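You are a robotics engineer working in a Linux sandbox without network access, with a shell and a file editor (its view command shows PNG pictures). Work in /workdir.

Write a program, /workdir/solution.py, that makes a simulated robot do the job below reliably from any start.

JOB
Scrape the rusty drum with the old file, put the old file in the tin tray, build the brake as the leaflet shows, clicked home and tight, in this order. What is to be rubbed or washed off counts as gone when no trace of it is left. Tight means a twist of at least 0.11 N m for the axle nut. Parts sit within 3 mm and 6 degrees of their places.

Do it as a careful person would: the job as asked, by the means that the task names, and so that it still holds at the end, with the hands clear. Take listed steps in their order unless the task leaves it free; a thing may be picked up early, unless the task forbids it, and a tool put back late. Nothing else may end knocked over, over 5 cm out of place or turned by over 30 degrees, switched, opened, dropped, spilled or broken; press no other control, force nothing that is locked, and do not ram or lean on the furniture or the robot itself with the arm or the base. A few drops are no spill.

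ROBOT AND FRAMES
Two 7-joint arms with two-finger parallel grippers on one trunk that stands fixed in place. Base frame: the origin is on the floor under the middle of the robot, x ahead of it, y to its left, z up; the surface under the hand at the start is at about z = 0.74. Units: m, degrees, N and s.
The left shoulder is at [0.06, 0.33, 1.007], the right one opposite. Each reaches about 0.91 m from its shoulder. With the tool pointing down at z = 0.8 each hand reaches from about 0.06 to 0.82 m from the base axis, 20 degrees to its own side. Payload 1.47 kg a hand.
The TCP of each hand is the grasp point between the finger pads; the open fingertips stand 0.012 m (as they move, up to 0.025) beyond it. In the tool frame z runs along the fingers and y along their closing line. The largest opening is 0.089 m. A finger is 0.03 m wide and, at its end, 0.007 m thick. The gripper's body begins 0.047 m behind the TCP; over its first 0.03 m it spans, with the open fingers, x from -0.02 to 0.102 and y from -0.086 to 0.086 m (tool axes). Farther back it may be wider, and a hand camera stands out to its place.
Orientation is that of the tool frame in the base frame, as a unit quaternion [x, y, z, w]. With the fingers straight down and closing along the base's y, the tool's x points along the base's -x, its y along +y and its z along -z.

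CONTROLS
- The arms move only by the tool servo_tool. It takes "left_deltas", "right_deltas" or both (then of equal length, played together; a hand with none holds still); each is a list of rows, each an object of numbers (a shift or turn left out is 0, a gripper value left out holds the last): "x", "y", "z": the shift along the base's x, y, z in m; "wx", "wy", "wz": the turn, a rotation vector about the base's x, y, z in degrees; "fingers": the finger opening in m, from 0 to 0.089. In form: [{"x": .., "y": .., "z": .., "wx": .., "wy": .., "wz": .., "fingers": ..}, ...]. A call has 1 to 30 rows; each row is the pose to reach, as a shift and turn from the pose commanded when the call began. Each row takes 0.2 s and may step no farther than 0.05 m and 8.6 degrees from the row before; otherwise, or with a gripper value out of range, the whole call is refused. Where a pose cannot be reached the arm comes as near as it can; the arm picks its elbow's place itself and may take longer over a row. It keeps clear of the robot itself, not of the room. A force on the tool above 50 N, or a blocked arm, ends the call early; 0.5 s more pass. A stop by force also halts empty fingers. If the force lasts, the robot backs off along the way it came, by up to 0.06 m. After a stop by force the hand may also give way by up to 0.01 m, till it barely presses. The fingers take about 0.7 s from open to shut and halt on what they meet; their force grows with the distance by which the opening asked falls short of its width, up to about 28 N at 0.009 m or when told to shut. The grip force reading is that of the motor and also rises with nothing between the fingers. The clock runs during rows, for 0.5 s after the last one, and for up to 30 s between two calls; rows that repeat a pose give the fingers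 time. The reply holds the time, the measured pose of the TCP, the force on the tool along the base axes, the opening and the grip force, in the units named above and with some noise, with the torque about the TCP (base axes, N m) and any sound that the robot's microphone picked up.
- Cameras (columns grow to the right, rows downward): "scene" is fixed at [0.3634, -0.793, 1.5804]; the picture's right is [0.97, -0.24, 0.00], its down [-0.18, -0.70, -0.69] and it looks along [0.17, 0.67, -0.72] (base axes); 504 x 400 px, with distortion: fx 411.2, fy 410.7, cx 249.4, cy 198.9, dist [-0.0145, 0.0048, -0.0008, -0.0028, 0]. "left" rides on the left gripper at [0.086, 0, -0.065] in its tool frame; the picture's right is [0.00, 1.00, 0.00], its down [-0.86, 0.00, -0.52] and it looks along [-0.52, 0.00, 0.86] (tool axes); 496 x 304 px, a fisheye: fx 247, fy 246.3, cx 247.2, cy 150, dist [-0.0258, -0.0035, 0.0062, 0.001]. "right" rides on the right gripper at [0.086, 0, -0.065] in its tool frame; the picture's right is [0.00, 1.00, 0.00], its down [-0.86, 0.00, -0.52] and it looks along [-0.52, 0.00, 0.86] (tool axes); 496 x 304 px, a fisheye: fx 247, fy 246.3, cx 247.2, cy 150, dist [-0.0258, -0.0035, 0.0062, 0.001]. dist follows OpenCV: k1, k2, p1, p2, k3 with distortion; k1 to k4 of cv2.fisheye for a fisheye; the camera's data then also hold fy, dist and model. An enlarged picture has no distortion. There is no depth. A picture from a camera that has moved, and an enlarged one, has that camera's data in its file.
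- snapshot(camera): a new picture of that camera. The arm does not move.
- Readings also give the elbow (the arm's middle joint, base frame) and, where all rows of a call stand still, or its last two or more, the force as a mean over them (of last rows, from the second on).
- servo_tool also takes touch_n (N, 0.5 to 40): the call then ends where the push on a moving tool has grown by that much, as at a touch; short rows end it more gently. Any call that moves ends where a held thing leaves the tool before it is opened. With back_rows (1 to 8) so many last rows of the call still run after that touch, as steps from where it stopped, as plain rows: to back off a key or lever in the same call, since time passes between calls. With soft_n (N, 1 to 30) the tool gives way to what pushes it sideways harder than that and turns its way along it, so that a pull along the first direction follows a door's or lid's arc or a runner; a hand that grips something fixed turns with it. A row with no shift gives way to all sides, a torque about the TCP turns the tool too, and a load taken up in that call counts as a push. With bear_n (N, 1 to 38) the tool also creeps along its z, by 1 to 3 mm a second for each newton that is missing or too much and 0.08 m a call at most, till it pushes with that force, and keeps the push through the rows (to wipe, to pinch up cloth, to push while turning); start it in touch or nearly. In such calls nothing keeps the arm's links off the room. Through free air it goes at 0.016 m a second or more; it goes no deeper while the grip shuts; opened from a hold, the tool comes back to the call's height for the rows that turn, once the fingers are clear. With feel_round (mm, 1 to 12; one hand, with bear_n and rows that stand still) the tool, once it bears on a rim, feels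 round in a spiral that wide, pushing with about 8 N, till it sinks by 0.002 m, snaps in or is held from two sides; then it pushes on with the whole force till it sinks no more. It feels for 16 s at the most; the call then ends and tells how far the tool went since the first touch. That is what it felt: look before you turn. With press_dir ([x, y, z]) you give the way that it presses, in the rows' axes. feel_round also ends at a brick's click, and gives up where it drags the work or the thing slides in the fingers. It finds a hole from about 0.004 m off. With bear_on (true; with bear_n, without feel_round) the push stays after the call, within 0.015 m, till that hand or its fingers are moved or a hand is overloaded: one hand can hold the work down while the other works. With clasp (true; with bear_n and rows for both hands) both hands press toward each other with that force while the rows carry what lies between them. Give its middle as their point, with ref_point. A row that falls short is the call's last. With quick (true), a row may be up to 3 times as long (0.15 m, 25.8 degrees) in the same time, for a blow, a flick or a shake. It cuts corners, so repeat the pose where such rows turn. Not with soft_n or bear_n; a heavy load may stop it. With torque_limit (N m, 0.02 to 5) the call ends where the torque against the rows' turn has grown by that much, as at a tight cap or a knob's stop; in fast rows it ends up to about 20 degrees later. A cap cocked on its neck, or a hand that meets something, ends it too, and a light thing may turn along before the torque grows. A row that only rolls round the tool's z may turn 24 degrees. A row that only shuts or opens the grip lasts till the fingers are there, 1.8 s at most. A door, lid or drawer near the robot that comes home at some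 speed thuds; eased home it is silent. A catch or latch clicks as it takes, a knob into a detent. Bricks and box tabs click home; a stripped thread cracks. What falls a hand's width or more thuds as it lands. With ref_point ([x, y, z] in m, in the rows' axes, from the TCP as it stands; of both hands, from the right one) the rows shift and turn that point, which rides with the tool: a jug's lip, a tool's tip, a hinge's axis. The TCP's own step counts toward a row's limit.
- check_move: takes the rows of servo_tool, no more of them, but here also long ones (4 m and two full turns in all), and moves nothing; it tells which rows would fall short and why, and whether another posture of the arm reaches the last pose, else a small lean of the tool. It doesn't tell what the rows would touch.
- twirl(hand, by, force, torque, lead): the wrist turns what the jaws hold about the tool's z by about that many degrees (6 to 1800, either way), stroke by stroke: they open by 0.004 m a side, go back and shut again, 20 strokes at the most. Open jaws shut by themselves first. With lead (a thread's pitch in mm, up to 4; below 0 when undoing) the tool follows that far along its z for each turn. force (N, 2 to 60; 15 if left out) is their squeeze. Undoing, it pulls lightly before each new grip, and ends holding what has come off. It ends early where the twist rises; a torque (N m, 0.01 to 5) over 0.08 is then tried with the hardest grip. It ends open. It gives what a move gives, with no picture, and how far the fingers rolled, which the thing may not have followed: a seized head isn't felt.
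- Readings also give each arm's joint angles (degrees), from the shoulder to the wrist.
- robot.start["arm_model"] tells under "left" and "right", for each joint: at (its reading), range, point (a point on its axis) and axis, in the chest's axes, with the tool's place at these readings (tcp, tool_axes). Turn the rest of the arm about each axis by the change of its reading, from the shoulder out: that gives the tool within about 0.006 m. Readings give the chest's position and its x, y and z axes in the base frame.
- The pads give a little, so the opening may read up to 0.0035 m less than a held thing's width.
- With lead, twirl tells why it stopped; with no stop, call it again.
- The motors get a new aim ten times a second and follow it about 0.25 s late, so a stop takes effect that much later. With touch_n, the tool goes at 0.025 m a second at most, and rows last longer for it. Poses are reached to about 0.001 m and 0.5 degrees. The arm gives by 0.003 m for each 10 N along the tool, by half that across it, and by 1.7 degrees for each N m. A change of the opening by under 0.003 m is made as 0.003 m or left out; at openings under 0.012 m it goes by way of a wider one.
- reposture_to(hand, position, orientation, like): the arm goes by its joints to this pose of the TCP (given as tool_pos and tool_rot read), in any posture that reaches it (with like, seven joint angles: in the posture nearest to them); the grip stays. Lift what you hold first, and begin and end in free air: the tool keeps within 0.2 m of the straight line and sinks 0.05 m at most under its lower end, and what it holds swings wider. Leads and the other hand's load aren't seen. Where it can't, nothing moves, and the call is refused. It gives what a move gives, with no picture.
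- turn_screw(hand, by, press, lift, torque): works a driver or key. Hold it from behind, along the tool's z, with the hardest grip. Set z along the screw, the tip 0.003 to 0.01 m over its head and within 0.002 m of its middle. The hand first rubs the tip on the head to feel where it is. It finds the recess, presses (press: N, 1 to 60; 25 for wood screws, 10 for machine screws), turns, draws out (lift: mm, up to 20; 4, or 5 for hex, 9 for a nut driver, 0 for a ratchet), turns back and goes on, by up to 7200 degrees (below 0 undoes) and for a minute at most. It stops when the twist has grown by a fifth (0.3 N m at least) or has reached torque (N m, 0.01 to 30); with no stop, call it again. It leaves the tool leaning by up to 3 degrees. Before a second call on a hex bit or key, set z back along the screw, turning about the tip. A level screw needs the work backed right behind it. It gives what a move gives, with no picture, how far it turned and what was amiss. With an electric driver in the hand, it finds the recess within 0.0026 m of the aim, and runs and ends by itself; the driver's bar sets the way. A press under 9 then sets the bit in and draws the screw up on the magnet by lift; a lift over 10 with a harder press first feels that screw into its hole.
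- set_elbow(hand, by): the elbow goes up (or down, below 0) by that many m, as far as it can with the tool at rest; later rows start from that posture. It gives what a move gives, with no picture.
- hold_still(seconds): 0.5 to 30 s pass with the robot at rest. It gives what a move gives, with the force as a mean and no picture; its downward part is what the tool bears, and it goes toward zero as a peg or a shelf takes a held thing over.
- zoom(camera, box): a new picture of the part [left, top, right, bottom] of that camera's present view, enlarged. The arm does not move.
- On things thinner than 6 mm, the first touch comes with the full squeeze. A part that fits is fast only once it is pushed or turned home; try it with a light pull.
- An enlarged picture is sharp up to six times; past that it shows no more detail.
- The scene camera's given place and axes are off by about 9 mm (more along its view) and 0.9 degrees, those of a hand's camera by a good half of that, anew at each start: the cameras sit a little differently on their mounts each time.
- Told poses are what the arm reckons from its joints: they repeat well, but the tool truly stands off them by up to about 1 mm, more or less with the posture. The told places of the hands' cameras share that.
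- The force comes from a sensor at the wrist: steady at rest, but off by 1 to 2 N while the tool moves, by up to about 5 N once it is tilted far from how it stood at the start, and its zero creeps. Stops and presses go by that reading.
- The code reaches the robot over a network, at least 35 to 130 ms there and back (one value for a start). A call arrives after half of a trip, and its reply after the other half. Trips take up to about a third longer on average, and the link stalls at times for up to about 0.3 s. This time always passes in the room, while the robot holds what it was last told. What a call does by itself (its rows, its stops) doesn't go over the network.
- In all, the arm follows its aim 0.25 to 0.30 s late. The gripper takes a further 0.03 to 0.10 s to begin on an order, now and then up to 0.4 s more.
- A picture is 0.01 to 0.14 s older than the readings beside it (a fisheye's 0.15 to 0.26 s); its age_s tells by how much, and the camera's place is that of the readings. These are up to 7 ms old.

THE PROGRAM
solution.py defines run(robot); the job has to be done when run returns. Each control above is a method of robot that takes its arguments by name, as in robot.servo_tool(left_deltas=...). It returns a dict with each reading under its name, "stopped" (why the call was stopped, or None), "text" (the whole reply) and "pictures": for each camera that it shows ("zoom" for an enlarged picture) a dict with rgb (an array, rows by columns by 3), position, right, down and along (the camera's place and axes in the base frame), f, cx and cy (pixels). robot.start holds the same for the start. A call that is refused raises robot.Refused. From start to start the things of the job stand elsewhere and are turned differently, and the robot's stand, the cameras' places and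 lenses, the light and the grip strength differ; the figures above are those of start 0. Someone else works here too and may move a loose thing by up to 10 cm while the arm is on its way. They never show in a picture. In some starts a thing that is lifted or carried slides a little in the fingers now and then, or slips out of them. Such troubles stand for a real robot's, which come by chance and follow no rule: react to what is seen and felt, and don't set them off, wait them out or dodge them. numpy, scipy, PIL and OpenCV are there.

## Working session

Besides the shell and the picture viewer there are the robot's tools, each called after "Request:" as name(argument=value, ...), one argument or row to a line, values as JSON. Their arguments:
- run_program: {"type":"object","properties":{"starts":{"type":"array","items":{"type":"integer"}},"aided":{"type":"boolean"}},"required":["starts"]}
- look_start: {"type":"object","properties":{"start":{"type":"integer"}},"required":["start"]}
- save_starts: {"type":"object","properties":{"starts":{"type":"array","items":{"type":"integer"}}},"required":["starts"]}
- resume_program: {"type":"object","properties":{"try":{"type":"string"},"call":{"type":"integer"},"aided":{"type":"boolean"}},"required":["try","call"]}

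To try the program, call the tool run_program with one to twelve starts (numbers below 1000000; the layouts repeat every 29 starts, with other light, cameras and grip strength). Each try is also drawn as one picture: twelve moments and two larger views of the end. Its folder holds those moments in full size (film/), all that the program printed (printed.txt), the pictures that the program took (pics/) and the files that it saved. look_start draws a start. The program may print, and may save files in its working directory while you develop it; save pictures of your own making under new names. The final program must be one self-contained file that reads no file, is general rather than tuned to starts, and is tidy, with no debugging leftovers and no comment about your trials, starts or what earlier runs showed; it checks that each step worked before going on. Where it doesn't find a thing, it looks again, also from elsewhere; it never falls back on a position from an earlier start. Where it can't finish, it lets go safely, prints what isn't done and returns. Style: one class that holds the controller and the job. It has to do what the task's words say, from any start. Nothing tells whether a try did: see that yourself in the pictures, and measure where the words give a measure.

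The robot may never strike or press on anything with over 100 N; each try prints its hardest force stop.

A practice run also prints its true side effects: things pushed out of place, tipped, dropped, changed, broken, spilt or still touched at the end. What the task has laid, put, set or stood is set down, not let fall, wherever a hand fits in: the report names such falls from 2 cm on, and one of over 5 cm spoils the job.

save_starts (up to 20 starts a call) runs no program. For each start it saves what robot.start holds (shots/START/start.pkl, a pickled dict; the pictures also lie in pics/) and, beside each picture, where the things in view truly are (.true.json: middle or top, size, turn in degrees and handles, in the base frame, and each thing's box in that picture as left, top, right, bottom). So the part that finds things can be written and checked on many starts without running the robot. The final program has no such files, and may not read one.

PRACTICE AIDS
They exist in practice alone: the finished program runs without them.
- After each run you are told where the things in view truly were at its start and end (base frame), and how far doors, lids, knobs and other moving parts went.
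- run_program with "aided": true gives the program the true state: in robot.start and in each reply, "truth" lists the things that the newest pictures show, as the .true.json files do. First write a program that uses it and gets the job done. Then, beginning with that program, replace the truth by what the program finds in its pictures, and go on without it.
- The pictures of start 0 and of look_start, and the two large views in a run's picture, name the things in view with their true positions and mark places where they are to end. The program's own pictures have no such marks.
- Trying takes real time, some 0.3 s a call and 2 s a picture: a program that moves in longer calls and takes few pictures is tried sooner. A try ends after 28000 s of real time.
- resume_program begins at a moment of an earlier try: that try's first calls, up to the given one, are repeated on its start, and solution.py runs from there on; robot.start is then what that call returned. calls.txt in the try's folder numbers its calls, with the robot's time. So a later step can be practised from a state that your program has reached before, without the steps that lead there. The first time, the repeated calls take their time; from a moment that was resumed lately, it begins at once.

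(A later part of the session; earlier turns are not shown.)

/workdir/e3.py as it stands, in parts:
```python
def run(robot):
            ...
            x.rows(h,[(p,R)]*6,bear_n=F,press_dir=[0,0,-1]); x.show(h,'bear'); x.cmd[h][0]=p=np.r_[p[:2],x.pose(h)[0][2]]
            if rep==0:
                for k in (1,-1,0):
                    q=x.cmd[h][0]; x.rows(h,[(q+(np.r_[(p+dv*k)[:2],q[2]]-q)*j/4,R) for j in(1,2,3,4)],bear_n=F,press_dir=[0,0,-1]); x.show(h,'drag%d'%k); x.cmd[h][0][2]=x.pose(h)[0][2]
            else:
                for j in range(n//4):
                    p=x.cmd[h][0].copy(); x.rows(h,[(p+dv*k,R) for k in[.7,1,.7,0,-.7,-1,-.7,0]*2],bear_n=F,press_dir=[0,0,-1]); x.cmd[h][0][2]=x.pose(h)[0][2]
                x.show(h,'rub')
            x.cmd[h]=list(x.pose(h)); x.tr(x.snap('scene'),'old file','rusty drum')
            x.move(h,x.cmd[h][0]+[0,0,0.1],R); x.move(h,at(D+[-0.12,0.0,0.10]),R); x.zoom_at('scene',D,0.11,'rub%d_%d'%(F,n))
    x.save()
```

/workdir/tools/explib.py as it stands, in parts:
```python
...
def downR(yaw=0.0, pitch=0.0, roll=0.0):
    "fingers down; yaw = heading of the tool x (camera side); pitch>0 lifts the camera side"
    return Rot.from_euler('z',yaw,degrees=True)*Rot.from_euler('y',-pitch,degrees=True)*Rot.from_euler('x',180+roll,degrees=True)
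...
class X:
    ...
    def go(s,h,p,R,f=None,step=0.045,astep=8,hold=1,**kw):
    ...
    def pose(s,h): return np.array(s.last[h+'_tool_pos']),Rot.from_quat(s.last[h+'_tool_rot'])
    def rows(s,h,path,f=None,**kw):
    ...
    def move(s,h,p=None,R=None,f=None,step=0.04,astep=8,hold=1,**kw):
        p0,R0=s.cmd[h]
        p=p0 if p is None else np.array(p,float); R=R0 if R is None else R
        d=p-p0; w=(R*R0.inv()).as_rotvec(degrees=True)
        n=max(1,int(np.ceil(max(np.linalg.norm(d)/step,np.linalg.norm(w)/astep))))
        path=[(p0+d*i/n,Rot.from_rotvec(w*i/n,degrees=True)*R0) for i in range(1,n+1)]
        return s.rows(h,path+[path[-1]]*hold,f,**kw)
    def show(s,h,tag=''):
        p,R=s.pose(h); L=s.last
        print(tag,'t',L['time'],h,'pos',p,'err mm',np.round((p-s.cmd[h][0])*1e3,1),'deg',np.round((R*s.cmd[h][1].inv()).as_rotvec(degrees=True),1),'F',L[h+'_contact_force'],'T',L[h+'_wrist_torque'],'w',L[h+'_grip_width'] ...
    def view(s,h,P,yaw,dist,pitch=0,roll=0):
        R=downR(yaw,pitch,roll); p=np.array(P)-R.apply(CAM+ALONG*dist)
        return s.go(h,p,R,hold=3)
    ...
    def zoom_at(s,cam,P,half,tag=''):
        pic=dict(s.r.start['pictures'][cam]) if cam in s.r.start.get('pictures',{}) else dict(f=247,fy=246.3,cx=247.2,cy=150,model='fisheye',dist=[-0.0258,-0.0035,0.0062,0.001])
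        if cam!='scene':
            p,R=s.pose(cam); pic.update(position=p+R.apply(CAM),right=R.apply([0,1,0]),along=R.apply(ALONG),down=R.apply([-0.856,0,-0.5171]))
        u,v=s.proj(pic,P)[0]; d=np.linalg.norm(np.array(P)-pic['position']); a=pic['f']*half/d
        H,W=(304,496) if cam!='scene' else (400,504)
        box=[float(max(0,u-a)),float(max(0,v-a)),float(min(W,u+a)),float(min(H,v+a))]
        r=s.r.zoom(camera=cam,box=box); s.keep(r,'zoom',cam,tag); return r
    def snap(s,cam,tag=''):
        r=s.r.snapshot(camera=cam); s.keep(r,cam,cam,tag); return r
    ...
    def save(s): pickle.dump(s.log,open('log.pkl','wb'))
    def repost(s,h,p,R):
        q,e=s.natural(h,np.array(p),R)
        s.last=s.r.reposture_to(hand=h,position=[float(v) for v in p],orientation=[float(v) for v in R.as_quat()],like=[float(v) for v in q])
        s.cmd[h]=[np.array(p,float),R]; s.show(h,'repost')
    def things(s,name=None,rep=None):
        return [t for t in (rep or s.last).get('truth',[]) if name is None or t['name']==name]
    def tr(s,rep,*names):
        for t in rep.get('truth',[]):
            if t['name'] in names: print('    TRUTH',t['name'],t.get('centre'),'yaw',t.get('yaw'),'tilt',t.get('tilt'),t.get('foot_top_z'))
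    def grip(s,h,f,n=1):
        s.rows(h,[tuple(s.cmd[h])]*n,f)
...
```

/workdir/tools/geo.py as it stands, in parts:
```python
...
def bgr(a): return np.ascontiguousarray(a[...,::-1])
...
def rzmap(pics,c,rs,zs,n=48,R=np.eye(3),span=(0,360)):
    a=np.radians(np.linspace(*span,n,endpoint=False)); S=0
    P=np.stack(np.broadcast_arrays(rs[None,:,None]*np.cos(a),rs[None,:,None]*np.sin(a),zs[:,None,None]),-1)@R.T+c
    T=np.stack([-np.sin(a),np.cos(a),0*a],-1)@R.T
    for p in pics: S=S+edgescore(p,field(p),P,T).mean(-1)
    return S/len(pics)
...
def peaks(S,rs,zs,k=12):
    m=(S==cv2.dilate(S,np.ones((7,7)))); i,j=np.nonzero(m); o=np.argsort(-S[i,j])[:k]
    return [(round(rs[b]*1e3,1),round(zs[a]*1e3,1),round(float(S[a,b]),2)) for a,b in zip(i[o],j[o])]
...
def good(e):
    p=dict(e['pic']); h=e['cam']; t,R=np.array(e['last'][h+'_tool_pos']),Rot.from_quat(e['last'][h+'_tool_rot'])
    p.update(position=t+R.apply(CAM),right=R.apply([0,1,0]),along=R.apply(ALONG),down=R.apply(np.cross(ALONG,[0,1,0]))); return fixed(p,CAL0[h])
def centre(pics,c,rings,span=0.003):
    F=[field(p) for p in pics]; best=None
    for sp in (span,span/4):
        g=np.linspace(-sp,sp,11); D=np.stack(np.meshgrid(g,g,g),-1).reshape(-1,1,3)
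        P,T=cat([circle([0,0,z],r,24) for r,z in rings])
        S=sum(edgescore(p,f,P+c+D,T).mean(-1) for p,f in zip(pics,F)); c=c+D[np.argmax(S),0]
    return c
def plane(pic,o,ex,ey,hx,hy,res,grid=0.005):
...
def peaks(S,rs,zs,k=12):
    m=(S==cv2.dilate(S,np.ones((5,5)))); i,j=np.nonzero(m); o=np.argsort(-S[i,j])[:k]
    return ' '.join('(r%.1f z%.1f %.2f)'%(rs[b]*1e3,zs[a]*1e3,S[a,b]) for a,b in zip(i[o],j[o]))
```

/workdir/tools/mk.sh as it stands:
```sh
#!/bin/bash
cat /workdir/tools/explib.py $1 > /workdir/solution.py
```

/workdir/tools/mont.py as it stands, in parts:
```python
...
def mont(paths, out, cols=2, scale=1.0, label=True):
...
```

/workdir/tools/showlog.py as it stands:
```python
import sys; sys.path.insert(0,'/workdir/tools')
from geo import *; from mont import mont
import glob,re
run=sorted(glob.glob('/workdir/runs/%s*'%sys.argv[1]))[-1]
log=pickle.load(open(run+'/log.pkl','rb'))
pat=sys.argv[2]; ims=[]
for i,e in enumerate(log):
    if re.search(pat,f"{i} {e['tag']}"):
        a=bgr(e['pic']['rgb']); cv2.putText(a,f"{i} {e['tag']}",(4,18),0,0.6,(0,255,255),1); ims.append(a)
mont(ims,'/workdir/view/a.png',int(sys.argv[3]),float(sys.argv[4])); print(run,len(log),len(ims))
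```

View /workdir/view/a.png

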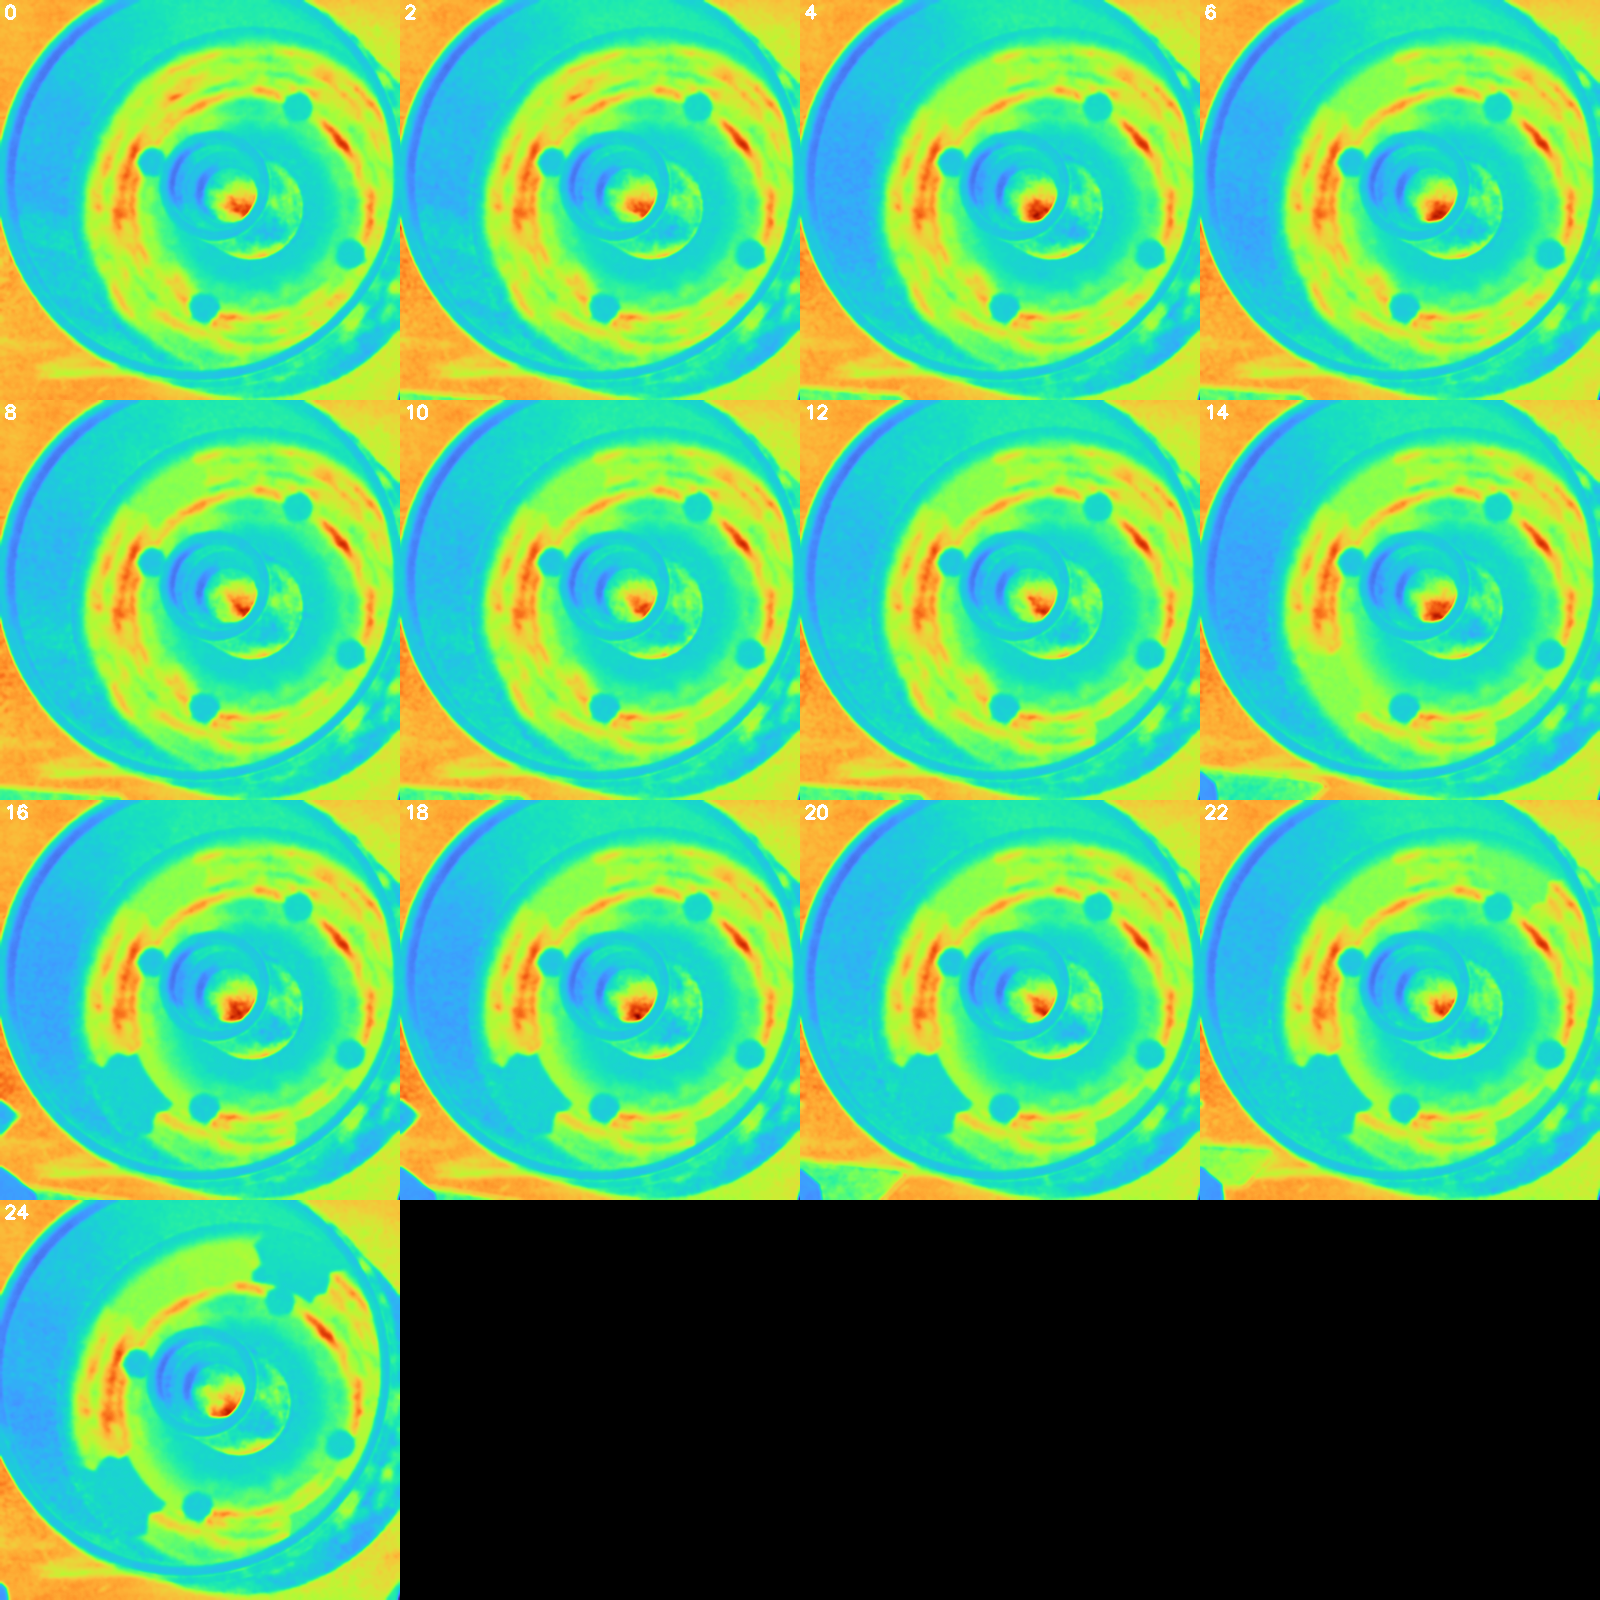

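```bash
cd /workdir
cat > e4.py <<'EOF'
PROF=np.array([[60,0],[95,27],[97.5,66],[97.5,73]])*1e-3
def roll_path(c,u,ths):
    "pose (p,R) of the drum frame rolling over toward u"
    ax=np.cross([0,0,1],u); out=[]; p=np.array(c,float); R=Rot.identity(); t=0
    pts=PROF[:,:1]*u+PROF[:,1:]*np.array([0,0,1])
    for th in ths:
        while t<th-1e-9:
            d=min(0.25,th-t); w=p+(Rot.from_rotvec(ax*d/2,degrees=True)*R).apply(pts); piv=(p+R.apply(pts))[np.argmin(w[:,2])]
            E=Rot.from_rotvec(ax*d,degrees=True); p=piv+E.apply(p-piv); R=E*R; t+=d
        out.append((p.copy(),R))
    return out
def run(robot):
    x=X(robot); h='right'
    def still(tag,h=h):
        x.last=robot.hold_still(seconds=0.6); print(tag,'F',x.last[h+'_contact_force'],'T',x.last[h+'_wrist_torque'],'w',x.last[h+'_grip_width'],x.pose(h)[0])
    def drum():
        r=x.snap('scene'); x.tr(r,'rusty drum'); return x.things('rusty drum',r)[0]
    x.repost('left',[0.30,0.50,1.05],downR(-90))
    x.repost('right',[0.40,-0.25,1.05],downR(20))
    D=np.array([0.646,-0.298,0.74]); R=downR(-10)
    x.go(h,D+[0,0,0.15],R,f=0.066); x.move(h,D+[0,0,0.054],R,touch_n=8); x.grip(h,0); x.move(h,D+[0,0,0.058]); still('preload')
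    D=np.array([0.63,-0.53,0.74]); x.move(h,D+[0,0,0.058],downR(15),step=0.012,hold=0); x.show(h,'drag'); x.move(h,D+[0,0,0.054]); x.grip(h,0.066); x.move(h,D+[0,0,0.12])
    t=drum(); D=np.r_[t['centre'][:2],0.74]; a=np.radians((t['yaw']+45-45)%90+45); u=np.array([np.cos(a),np.sin(a),0]); print('u',u)
    R0=downR(np.degrees(a)-90); g=-u*0.093+[0,0,0.059]
    x.move(h,D+g+[0,0,0.06],R0,f=0.025); x.move(h,D+g,R0,touch_n=6); x.grip(h,0); still('pinch'); x.snap(h,'pinch')
    ths=list(np.arange(3,87,3))+[87]; P=roll_path(D,u,ths)
    for k in range(0,len(P),4):
        x.rows(h,[(p+R.apply(g),R*R0) for p,R in P[k:k+4]]); x.show(h,'tip%d'%ths[min(k+3,len(ths)-1)])
    still('stand'); drum(); x.zoom_at('scene',D+u*0.1+[0,0,0.1],0.15,'stand')
    x.grip(h,0.024); drum(); x.move(h,x.cmd[h][0]+u*0.07); drum()
    x.move(h,x.cmd[h][0]+[0,0,0.12]); c=D+u*0.1+[0,0,0.1]; hd=np.degrees(a)-180
    x.go(h,c+[0,0,0.22],downR(hd+90)); x.go(h,c+[0,0,0.22]-u*0.1,downR(hd,-20),f=0.03); drum()
    x.view(h,c,hd,0.22,pitch=-20); x.zoom_at(h,c,0.12,'standing')
    p,R=P[-1]; g2=-u*0.055+[0,0,0.002]; R1=R.inv()*downR(hd,-65); s=p+R.apply(g2); print('stud',s)
    x.move(h,s-R.apply([0,0,0.06]),R*R1); x.snap(h,'stud'); x.zoom_at(h,s,0.06,'stud')
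    x.move(h,s,R*R1,touch_n=2); x.show(h,'at stud'); x.grip(h,0); still('stud'); x.snap(h,'stud')
    ths=list(np.arange(90,181,3)); P=roll_path(D,u,ths)
    for k in range(0,len(P),4):
        x.rows(h,[(p+R.apply(g2),R*R1) for p,R in P[k:k+4]]); x.show(h,'tip%d'%ths[min(k+3,len(ths)-1)])
    still('flat'); x.grip(h,0.03); x.move(h,x.cmd[h][0]+[0,0,0.1]); t=drum(); c=np.array(t['centre'])
    for yaw,pitch in((0,31),(0,75),(90,0),(-90,0),(60,70),(-60,70)):
        x.view(h,c,yaw,0.22,pitch=pitch); x.zoom_at(h,c,0.11,'flipped'); x.zoom_at(h,c+[0,0,0.03],0.045,'hub')
    x.save()
EOF
tools/mk.sh e4.py; python3 - <<'EOF'
import json,glob,collections
n=collections.defaultdict(list)
for f in glob.glob('/workdir/shots/*/pics/*.true.json'):
    for t in json.load(open(f))['things']: n[t['name']].append(f)
print({k:len(v) for k,v in n.items()})
EOF
```

```text
{'old file': 60, 'rusty drum': 60, 'tray': 60, 'new brake shoe': 120, 'hold-down spring': 78, 'wheel bearing': 120, 'bearing spacer': 60, 'wheel cylinder': 60, 'return spring': 120, 'spring retainer': 117, 'axle nut': 60, 'grease cap': 33, 'tin tray': 6}
```

Request:
run_program(
  starts=[0],
  aided=true,
)

```text
start 0: the program ran to its end; ended at 119 s after 77 calls; force stops 0; side effects: none; picture: runs/014_start0/film.png
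truly, at the start (base frame, m): old file middle [0.381, 0.027, 0.752], turned 93.0 degrees; rusty drum middle [0.646, -0.298, 0.776], turned -160.0 degrees; tray top [0.452, -0.317, 0.744], turned -91.0 degrees; new brake shoe middle [0.519, 0.121, 0.755], turned 91.0 degrees; hold-down spring middle [0.382, 0.384, 0.747], turned 152.0 degrees; wheel bearing middle [0.719, 0.141, 0.746], turned -75.0 degrees; new brake shoe middle [0.864, 0.411, 0.755], turned -9.0 degrees; wheel bearing middle [0.748, 0.273, 0.758], turned 2.0 degrees; bearing spacer middle [0.554, 0.305, 0.772], turned 59.0 degrees; wheel cylinder middle [0.383, 0.226, 0.751], turned -105.0 degrees; return spring middle [0.625, 0.371, 0.757], turned 177.0 degrees; spring retainer middle [0.818, 0.184, 0.744], turned 71.0 degrees; return spring middle [0.607, 0.473, 0.751], turned 124.0 degrees; axle nut middle [0.701, 0.071, 0.746], turned 26.0 degrees; grease cap middle [0.541, 0.197, 0.764], turned 92.0 degrees; tin tray middle [0.452, -0.317, 0.75], turned -91.0 degrees
truly, at the end (base frame, m): old file middle [0.381, 0.027, 0.752], turned 93.0 degrees; rusty drum middle [0.63, -0.543, 0.776], turned -126.0 degrees; tray top [0.452, -0.317, 0.744], turned -91.0 degrees; new brake shoe middle [0.519, 0.121, 0.755], turned 91.0 degrees; hold-down spring middle [0.382, 0.384, 0.747], turned 152.0 degrees; wheel bearing middle [0.719, 0.141, 0.746], turned -75.0 degrees; new brake shoe middle [0.864, 0.411, 0.755], turned -9.0 degrees; wheel bearing middle [0.748, 0.273, 0.758], turned 2.0 degrees; bearing spacer middle [0.554, 0.305, 0.772], turned 59.0 degrees; wheel cylinder middle [0.383, 0.226, 0.751], turned -105.0 degrees; return spring middle [0.625, 0.371, 0.757], turned 177.0 degrees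; spring retainer middle [0.818, 0.184, 0.744], turned 71.0 degrees; return spring middle [0.607, 0.473, 0.751], turned 124.0 degrees; axle nut middle [0.701, 0.071, 0.746], turned 26.0 degrees; grease cap middle [0.541, 0.197, 0.764], turned 92.0 degrees; tin tray middle [0.452, -0.317, 0.75], turned -91.0 degrees
0.74, 0.813]
stud [ 0.6166 -0.4547  0.8889]
SHORT ['time: 59.2', 'right hand out of reach, approached as far as the arm can: row 5 (row 5: the arm is stretched; short by 0.005 m and 4.0 degrees)', "right joints allow a turn about the tool's z of: [120.0, -230.0]"]
at stud t 63.1 right pos [ 0.6165 -0.455   0.889 ] err mm [-0.1 -0.3  0.1] deg [-0.4 -0.1 -0.1] F [0.5, -0.6, -0.2] T [0.08, 0.06, 0.05] w 0.03 0.0 q [-23.3, 64.1, -20.8, 48.3, 62.4, 120.2, 44.9] {}
stud F [0.3, -0.4, -0.5] T [0.09, 0.05, 0.02] w 0.0 [ 0.6165 -0.4549  0.8891]
tip99 t 66.9 right pos [ 0.6109 -0.4241  0.9016] err mm [-0.  -1.5 -0.1] deg [ 0. -0.  0.] F [0.2, -0.8, -0.7] T [0.15, 0.06, 0.01] w 0.0 21.5 q [-11.2, 49.1, -26.6, 68.5, 55.7, 108.3, 40.3] {}
tip111 t 68.2 right pos [ 0.6055 -0.3894  0.9079] err mm [ 0.6 -0.9  0.1] deg [-0.1  0.2 -0.1] F [0.2, -0.4, -0.5] T [0.11, 0.05, 0.0] w 0.0 21.8 q [1.3, 37.8, -30.9, 82.8, 49.1, 94.9, 41.9] {}
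tip123 t 69.8 right pos [ 0.5998 -0.3547  0.9065] err mm [ 1.  -0.9 -0. ] deg [-0.1  0.1 -0.2] F [-0.1, -0.2, -0.4] T [0.06, 0.0, -0.01] w 0.0 22.2 q [13.8, 29.1, -34.0, 94.1, 41.4, 80.8, 47.4] {}
tip135 t 71.3 right pos [ 0.5936 -0.3207  0.8987] err mm [ 0.7 -0.5  0.7] deg [-0.3 -0.2  0.1] F [0.6, 0.0, -0.4] T [0.02, 0.08, 0.02] w 0.0 22.2 q [25.9, 23.0, -35.9, 103.2, 31.9, 67.1, 56.3] {}
tip147 t 72.8 right pos [ 0.5879 -0.2893  0.8828] err mm [ 0.5 -0.2  0.2] deg [0.  0.4 0. ] F [0.3, -0.2, -0.3] T [0.04, 0.05, 0.0] w 0.0 22.1 q [36.5, 21.0, -37.6, 108.8, 21.1, 57.2, 68.7] {}
tip159 t 74.2 right pos [ 0.5829 -0.263   0.861 ] err mm [ 0.3 -1.2  0.1] deg [-0.3 -0.1  0.1] F [0.0, -0.2, 0.0] T [0.03, 0.0, 0.0] w 0.0 21.9 q [46.7, 22.7, -40.1, 112.5, 9.4, 49.9, 82.7] {}
tip171 t 75.7 right pos [ 0.5793 -0.2403  0.8346] err mm [ 0.6 -0.7  0.6] deg [-0.2  0.2 -0.1] F [0.3, 0.1, 0.3] T [0.01, 0.03, -0.01] w 0.0 21.8 q [55.4, 29.0, -42.9, 112.4, 0.2, 47.8, 95.7] {}
tip180 t 77.0 right pos [ 0.5775 -0.2274  0.8114] err mm [ 1.1 -0.6  0.4] deg [-0.2 -0.  -0. ] F [0.1, 0.4, 0.2] T [-0.03, 0.01, -0.02] w 0.0 22.1 q [62.0, 36.5, -46.0, 111.0, -3.2, 47.6, 103.1] {}
flat F [0.0, 0.3, 0.3] T [-0.01, -0.01, 0.0] w 0.0 [ 0.5775 -0.2275  0.8115]
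    TRUTH rusty drum [0.63, -0.543, 0.776] yaw -126.0 tilt 0 [0.74, 0.813]
SHORT ['time: 119.0', 'right hand out of reach, approached as far as the arm can: row 25 (row 25: joint 5, 7 at its end (1 is at the shoulder); short by 0.004 m and 7.0 degrees)', "right joints allow a turn about the tool's z of: [0.0, -360.0]"]
```

```bash
cd /workdir; sed -e 's/ q \[.*//' runs/014_start0/printed.txt | cut -c1-200; python3 tools/showlog.py 014 '.' 5 0.6
```

```text
repost t 3.1 left pos [0.3002 0.4997 1.0494] err mm [ 0.2 -0.3 -0.6] deg [-0.2  0.2 -0. ] F [0.2, 0.2, 0.1] T [-0.03, 0.02, 0.0] w 0.0888 0.1
repost t 6.5 right pos [ 0.4    -0.2501  1.0495] err mm [ 0.  -0.1 -0.5] deg [0.  0.  0.1] F [0.3, 0.1, 0.0] T [-0.01, 0.05, 0.0] w 0.0888 0.1
preload F [3.3, 0.1, -3.8] T [-0.27, -0.01, -0.17] w 0.0521 [ 0.6462 -0.298   0.7948]
drag t 21.8 right pos [ 0.6295 -0.5234  0.7948] err mm [-0.5  6.6 -3.2] deg [0.  0.  0.3] F [0.5, 5.5, 0.4] T [-0.05, -0.08, 0.03] w 0.0513 25.9
    TRUTH rusty drum [0.629, -0.525, 0.776] yaw -125.0 tilt 0 [0.74, 0.813]
u [-0.1736  0.9848  0.    ]
pinch F [1.8, 0.4, 0.4] T [0.46, 0.15, -0.14] w 0.0073 [ 0.6451 -0.6163  0.799 ]
tip12 t 33.8 right pos [ 0.6419 -0.6021  0.8275] err mm [-0.5 -0.9 -2. ] deg [ 1.1  0.3 -0.4] F [1.9, -2.4, -2.8] T [0.61, 0.03, -0.16] w 0.0073 28.1
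tip24 t 35.2 right pos [ 0.6389 -0.5802  0.855 ] err mm [ 0.2 -0.3 -1.1] deg [ 0.9  0.1 -0. ] F [0.4, -0.6, -3.7] T [0.28, 0.06, 0.02] w 0.0073 27.8
tip36 t 36.5 right pos [ 0.634  -0.5534  0.8771] err mm [-0.1  0.3 -0.6] deg [ 0.5  0.  -0.1] F [-1.0, 0.5, -2.1] T [0.37, 0.07, 0.02] w 0.0073 27.6
tip48 t 37.9 right pos [ 0.628  -0.5231  0.8987] err mm [-0.6 -0.3 -2.3] deg [ 0.6 -0.1 -0.1] F [0.9, 1.5, -9.9] T [0.33, -0.1, -0.08] w 0.0073 27.8
tip60 t 39.3 right pos [ 0.6221 -0.4875  0.9168] err mm [-0.3  0.2 -1.9] deg [ 0.1 -0.  -0.2] F [0.5, 1.4, -15.1] T [0.08, -0.08, -0.08] w 0.0073 28.2
tip72 t 40.7 right pos [ 0.6158 -0.4503  0.9265] err mm [ 0.1 -0.7 -2.1] deg [-0.1  0.   0. ] F [1.6, 0.2, -18.4] T [-0.12, -0.22, -0.08] w 0.0073 27.6
tip84 t 42.1 right pos [ 0.6084 -0.4101  0.9281] err mm [-0.4  0.3 -2.1] deg [ 0.4  0.1 -0.2] F [0.5, -0.5, -20.4] T [0.24, 0.08, -0.07] w 0.0073 28.0
tip87 t 42.9 right pos [ 0.607  -0.4011  0.929 ] err mm [-0.1 -0.5 -0.8] deg [ 0.4  0.3 -0.1] F [-0.8, -0.9, -16.6] T [0.36, 0.18, 0.01] w 0.0073 27.8
stand F [-0.6, -1.0, -14.5] T [0.4, 0.16, -0.03] w 0.0073 [ 0.6069 -0.4011  0.929 ]
    TRUTH rusty drum [0.61, -0.419, 0.835] yaw -168.0 tilt 87 [0.696, 0.975]
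    TRUTH rusty drum [0.63, -0.543, 0.776] yaw -126.0 tilt 0 [0.74, 0.813]
    TRUTH rusty drum [0.63, -0.543, 0.776] yaw -126.0 tilt 0 [0.74, 0.813]
    TRUTH rusty drum [0.63, -0.543, 0.776] yaw -126.0 tilt 0 [0.74, 0.813]
stud [ 0.6166 -0.4547  0.8889]
SHORT ['time: 59.2', 'right hand out of reach, approached as far as the arm can: row 5 (row 5: the arm is stretched; short by 0.005 m and 4.0 degrees)', "right joints allow a turn about the tool's z o
at stud t 63.1 right pos [ 0.6165 -0.455   0.889 ] err mm [-0.1 -0.3  0.1] deg [-0.4 -0.1 -0.1] F [0.5, -0.6, -0.2] T [0.08, 0.06, 0.05] w 0.03 0.0
stud F [0.3, -0.4, -0.5] T [0.09, 0.05, 0.02] w 0.0 [ 0.6165 -0.4549  0.8891]
tip99 t 66.9 right pos [ 0.6109 -0.4241  0.9016] err mm [-0.  -1.5 -0.1] deg [ 0. -0.  0.] F [0.2, -0.8, -0.7] T [0.15, 0.06, 0.01] w 0.0 21.5
tip111 t 68.2 right pos [ 0.6055 -0.3894  0.9079] err mm [ 0.6 -0.9  0.1] deg [-0.1  0.2 -0.1] F [0.2, -0.4, -0.5] T [0.11, 0.05, 0.0] w 0.0 21.8
tip123 t 69.8 right pos [ 0.5998 -0.3547  0.9065] err mm [ 1.  -0.9 -0. ] deg [-0.1  0.1 -0.2] F [-0.1, -0.2, -0.4] T [0.06, 0.0, -0.01] w 0.0 22.2
tip135 t 71.3 right pos [ 0.5936 -0.3207  0.8987] err mm [ 0.7 -0.5  0.7] deg [-0.3 -0.2  0.1] F [0.6, 0.0, -0.4] T [0.02, 0.08, 0.02] w 0.0 22.2
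tip147 t 72.8 right pos [ 0.5879 -0.2893  0.8828] err mm [ 0.5 -0.2  0.2] deg [0.  0.4 0. ] F [0.3, -0.2, -0.3] T [0.04, 0.05, 0.0] w 0.0 22.1
tip159 t 74.2 right pos [ 0.5829 -0.263   0.861 ] err mm [ 0.3 -1.2  0.1] deg [-0.3 -0.1  0.1] F [0.0, -0.2, 0.0] T [0.03, 0.0, 0.0] w 0.0 21.9
tip171 t 75.7 right pos [ 0.5793 -0.2403  0.8346] err mm [ 0.6 -0.7  0.6] deg [-0.2  0.2 -0.1] F [0.3, 0.1, 0.3] T [0.01, 0.03, -0.01] w 0.0 21.8
tip180 t 77.0 right pos [ 0.5775 -0.2274  0.8114] err mm [ 1.1 -0.6  0.4] deg [-0.2 -0.  -0. ] F [0.1, 0.4, 0.2] T [-0.03, 0.01, -0.02] w 0.0 22.1
flat F [0.0, 0.3, 0.3] T [-0.01, -0.01, 0.0] w 0.0 [ 0.5775 -0.2275  0.8115]
    TRUTH rusty drum [0.63, -0.543, 0.776] yaw -126.0 tilt 0 [0.74, 0.813]
SHORT ['time: 119.0', 'right hand out of reach, approached as far as the arm can: row 25 (row 25: joint 5, 7 at its end (1 is at the shoulder); short by 0.004 m and 7.0 degrees)', "right joints allow 
/workdir/runs/014_start0 24 24
```

View /workdir/view/a.png

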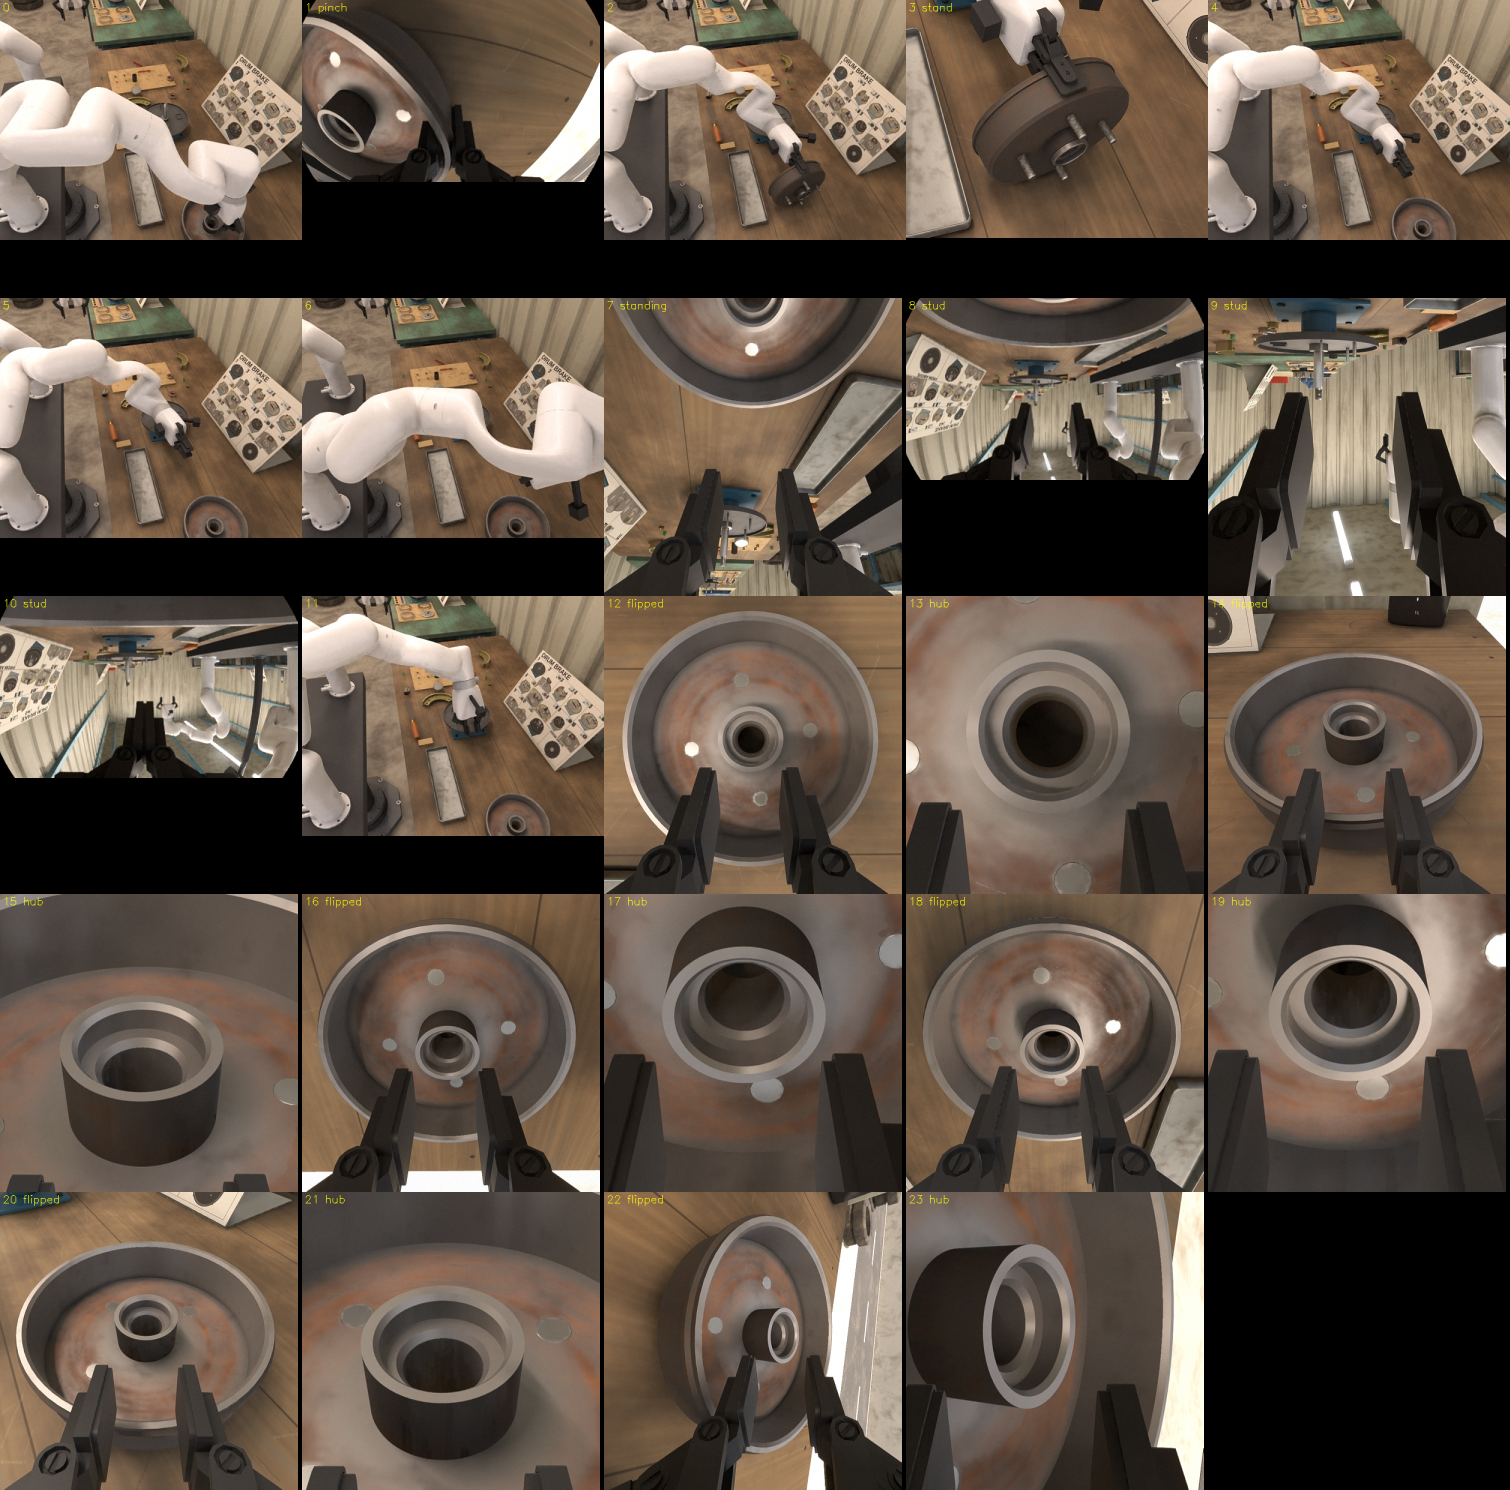

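```bash
cd /workdir; cat > m8.py <<'EOF'
import sys; sys.path.insert(0,'tools')
from geo import *; from mont import mont
log=pickle.load(open('runs/014_start0/log.pkl','rb'))
pics=[good(log[i]) for i in (12,14,16,18,20,22)]
c=centre(pics,np.array([0.63,-0.543,0.74]),[(0.026,0.062),(0.094,0.073)]); print(c)
rs=np.arange(0.005,0.105,0.00025); zs=np.arange(0.02,0.08,0.00025)
S=rzmap(pics,c,rs,zs,n=72); print(peaks(S,rs,zs,20))
hub=[good(log[i]) for i in (13,15,17,19,21,23)]; S=rzmap(hub,c,rs[:120],zs,n=72); print(peaks(S,rs,zs,20))
e=log[22]; p=good(e); v=p['position']-c; v[2]=0; v/=np.linalg.norm(v); t=np.cross([0,0,1],v)
ims=[cv2.resize(bgr((255*(log[3]['pic']['rgb']/255.)**0.6).astype(np.uint8)),None,fx=2,fy=2,interpolation=cv2.INTER_CUBIC)]
for i in(14,20,22):
    p=good(log[i]); v=p['position']-c; v[2]=0; v/=np.linalg.norm(v); t=np.cross([0,0,1],v)
    ims.append(plane(p,c+v*0.096+[0,0,0.05],t,[0,0,1],0.03,0.035,0.0001))
mont(ims,'view/a.png',2,0.8)
EOF
python3 m8.py
```

```text
[ 0.6295 -0.5432  0.7405]
(r13.3 z48.8 0.84) (r20.0 z59.8 0.75) (r26.0 z61.5 0.75) (r15.3 z52.0 0.69) (r22.0 z57.8 0.69) (r95.0 z72.5 0.67) (r22.0 z61.8 0.66) (r25.8 z31.5 0.55) (r89.5 z69.3 0.54) (r91.5 z72.5 0.47) (r18.5 z53.5 0.47) (r94.5 z66.5 0.43) (r97.5 z67.8 0.40) (r20.5 z51.3 0.39) (r26.5 z54.5 0.36) (r10.3 z68.3 0.28) (r14.3 z67.0 0.28) (r10.3 z71.0 0.28) (r89.5 z31.5 0.27) (r12.3 z33.3 0.27)
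(r13.5 z48.5 0.68) (r26.0 z61.5 0.65) (r20.3 z59.8 0.63) (r22.0 z61.5 0.61) (r15.3 z51.5 0.52) (r26.0 z32.0 0.43) (r22.3 z57.8 0.37) (r23.0 z55.5 0.29) (r21.8 z64.0 0.26) (r23.8 z56.8 0.26) (r20.8 z51.0 0.26) (r11.5 z43.8 0.25) (r18.3 z53.5 0.24) (r23.5 z64.3 0.21) (r19.8 z56.5 0.21) (r17.8 z44.8 0.18) (r13.3 z53.3 0.18) (r14.0 z67.8 0.18) (r13.0 z54.0 0.18) (r26.3 z54.8 0.18)
```

View /workdir/view/a.png

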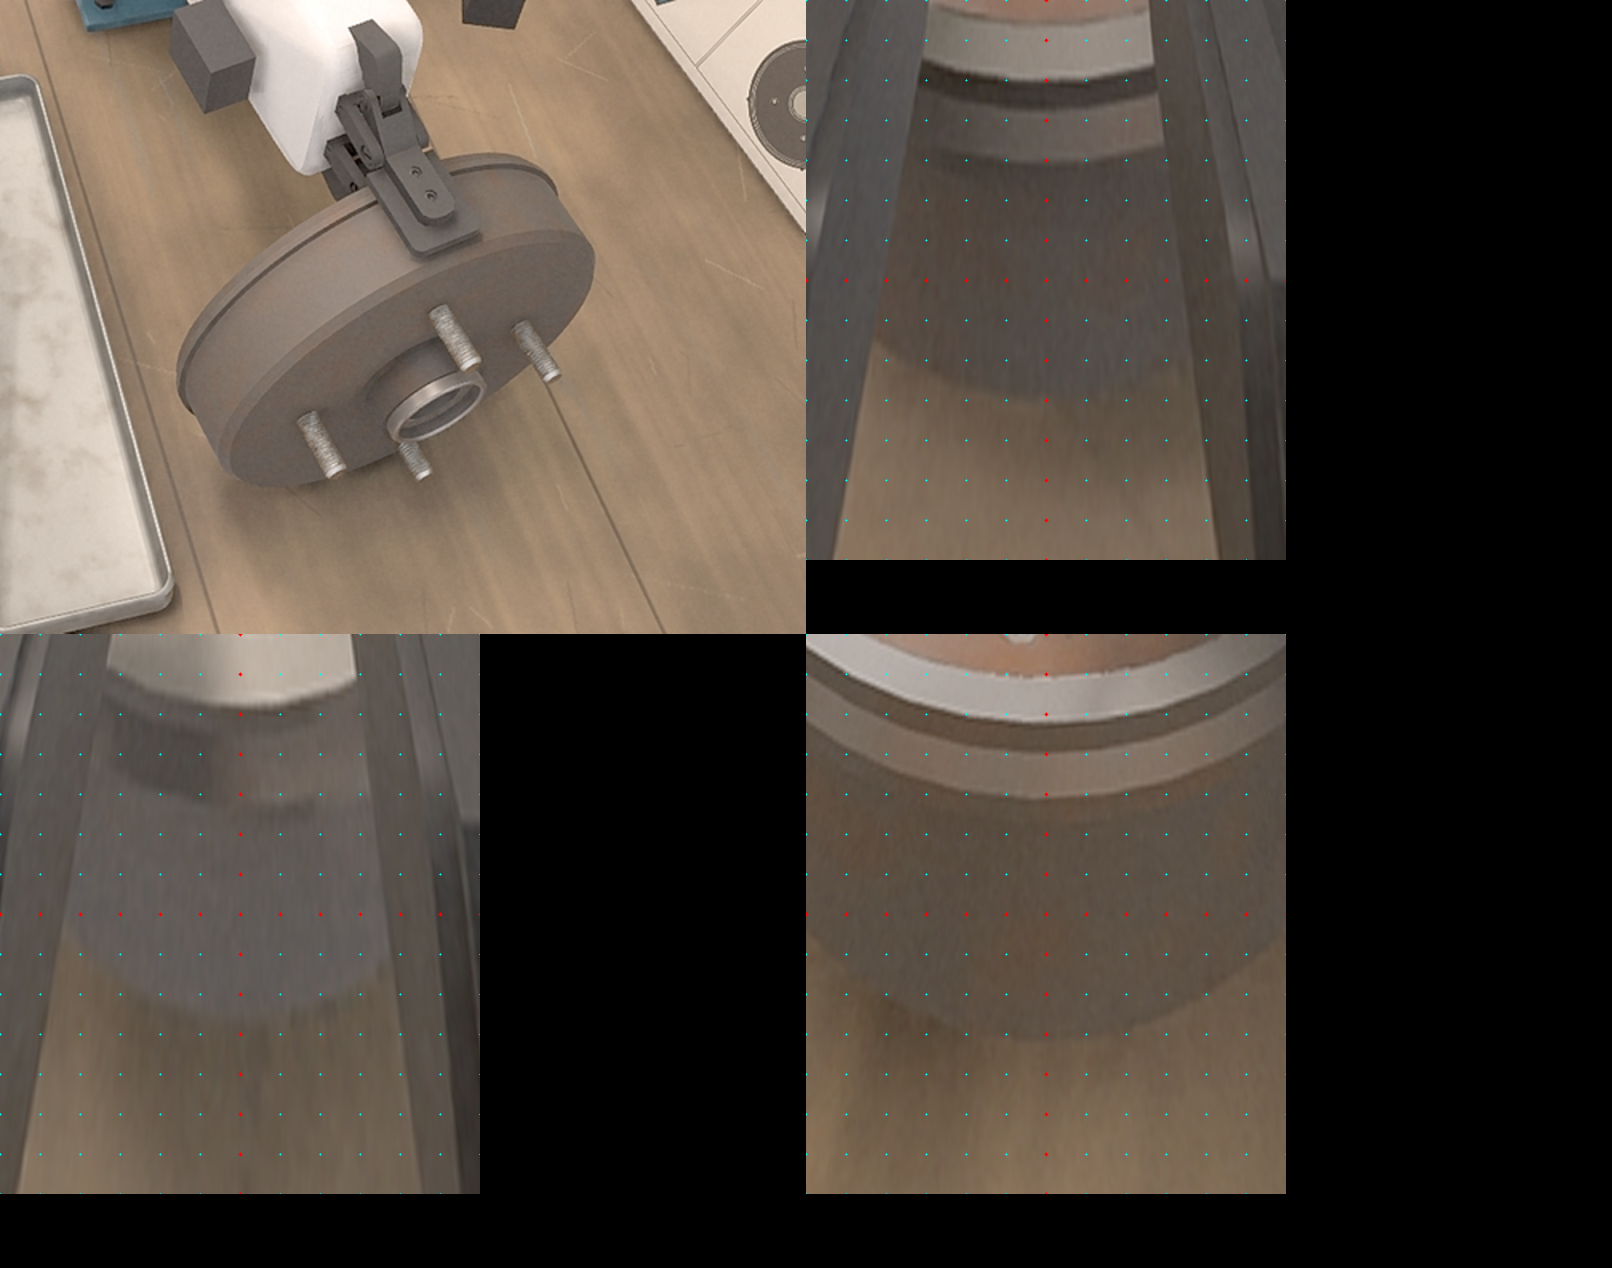

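```bash
cd /workdir; cat runs/014_start0/calls.txt | head -24 | cut -c1-150; python3 - <<'EOF'
s=open('/workdir/e4.py').read()
head=s[:s.index('def run')].replace('[95,27],[97.5,66],[97.5,73]','[92,27],[95,30],[97.5,63],[97.5,68],[95,73]')
body='''
def run(robot):
    x=X(robot); h='right'
    def still(tag,h=h):
        x.last=robot.hold_still(seconds=0.6); print(tag,'F',x.last[h+'_contact_force'],'T',x.last[h+'_wrist_torque'],'w',x.last[h+'_grip_width'],x.pose(h)[0])
    def drum():
        r=x.snap('scene'); x.tr(r,'rusty drum'); return x.things('rusty drum',r)[0]
    D=np.array([0.629,-0.525,0.74]); a=np.radians(100); u=np.array([np.cos(a),np.sin(a),0])
    R0=downR(np.degrees(a)-90); g=-u*0.0935+[0,0,0.059]
    x.move(h,D+g+[0,0,0.06],R0,f=0.025); x.move(h,D+g,R0,touch_n=6); x.grip(h,0); still('pinch')
    ths=list(np.arange(3,87,3))+[86]; P=roll_path(D,u,ths)
    for k in range(0,len(P),6):
        x.rows(h,[(p+R.apply(g)-[0,0,0.002],R*R0) for p,R in P[k:k+6]]); x.show(h,'tip%d'%ths[min(k+5,len(ths)-1)])
    p,R=x.cmd[h]; still('stand'); drum()
    x.move(h,p+[0,0,0.012],step=0.002); still('hang'); drum()
    for dz in(0.002,0,-0.001,-0.002,-0.003,-0.004):
        x.move(h,p+[0,0,dz],step=0.002); still('dz%g'%dz)
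    drum(); x.zoom_at('scene',D+u*0.1+[0,0,0.1],0.15,'stand')
    x.move(h,p+[0,0,-0.003]); still('null')
    for f in(0.004,0.008,0.012,0.016,0.024):
        x.grip(h,f); still('open%g'%f); drum()
    x.move(h,x.cmd[h][0]+u*0.07); drum(); x.last=robot.hold_still(seconds=10); drum()
    x.move(h,p+[0,0,0.012]+u*0.07); still('bias')
    x.save()
'''
open('/workdir/e5.py','w').write(head+body)
EOF
tools/mk.sh e5.py
```

```text
1 3.1 s reposture_to
2 6.5 s reposture_to
3 8.8 s servo_tool
4 13.4 s servo_tool
5 15.1 s servo_tool
6 16.1 s servo_tool
7 17.2 s hold_still
8 21.8 s servo_tool
9 22.8 s servo_tool
10 24.2 s servo_tool
11 25.4 s servo_tool
12 25.4 s snapshot
13 26.8 s servo_tool
14 30.0 s servo_tool
15 31.2 s servo_tool
16 32.4 s hold_still
17 32.4 s snapshot
18 33.8 s servo_tool
19 35.2 s servo_tool
20 36.5 s servo_tool
21 37.9 s servo_tool
22 39.3 s servo_tool
23 40.7 s servo_tool
24 42.1 s servo_tool
```

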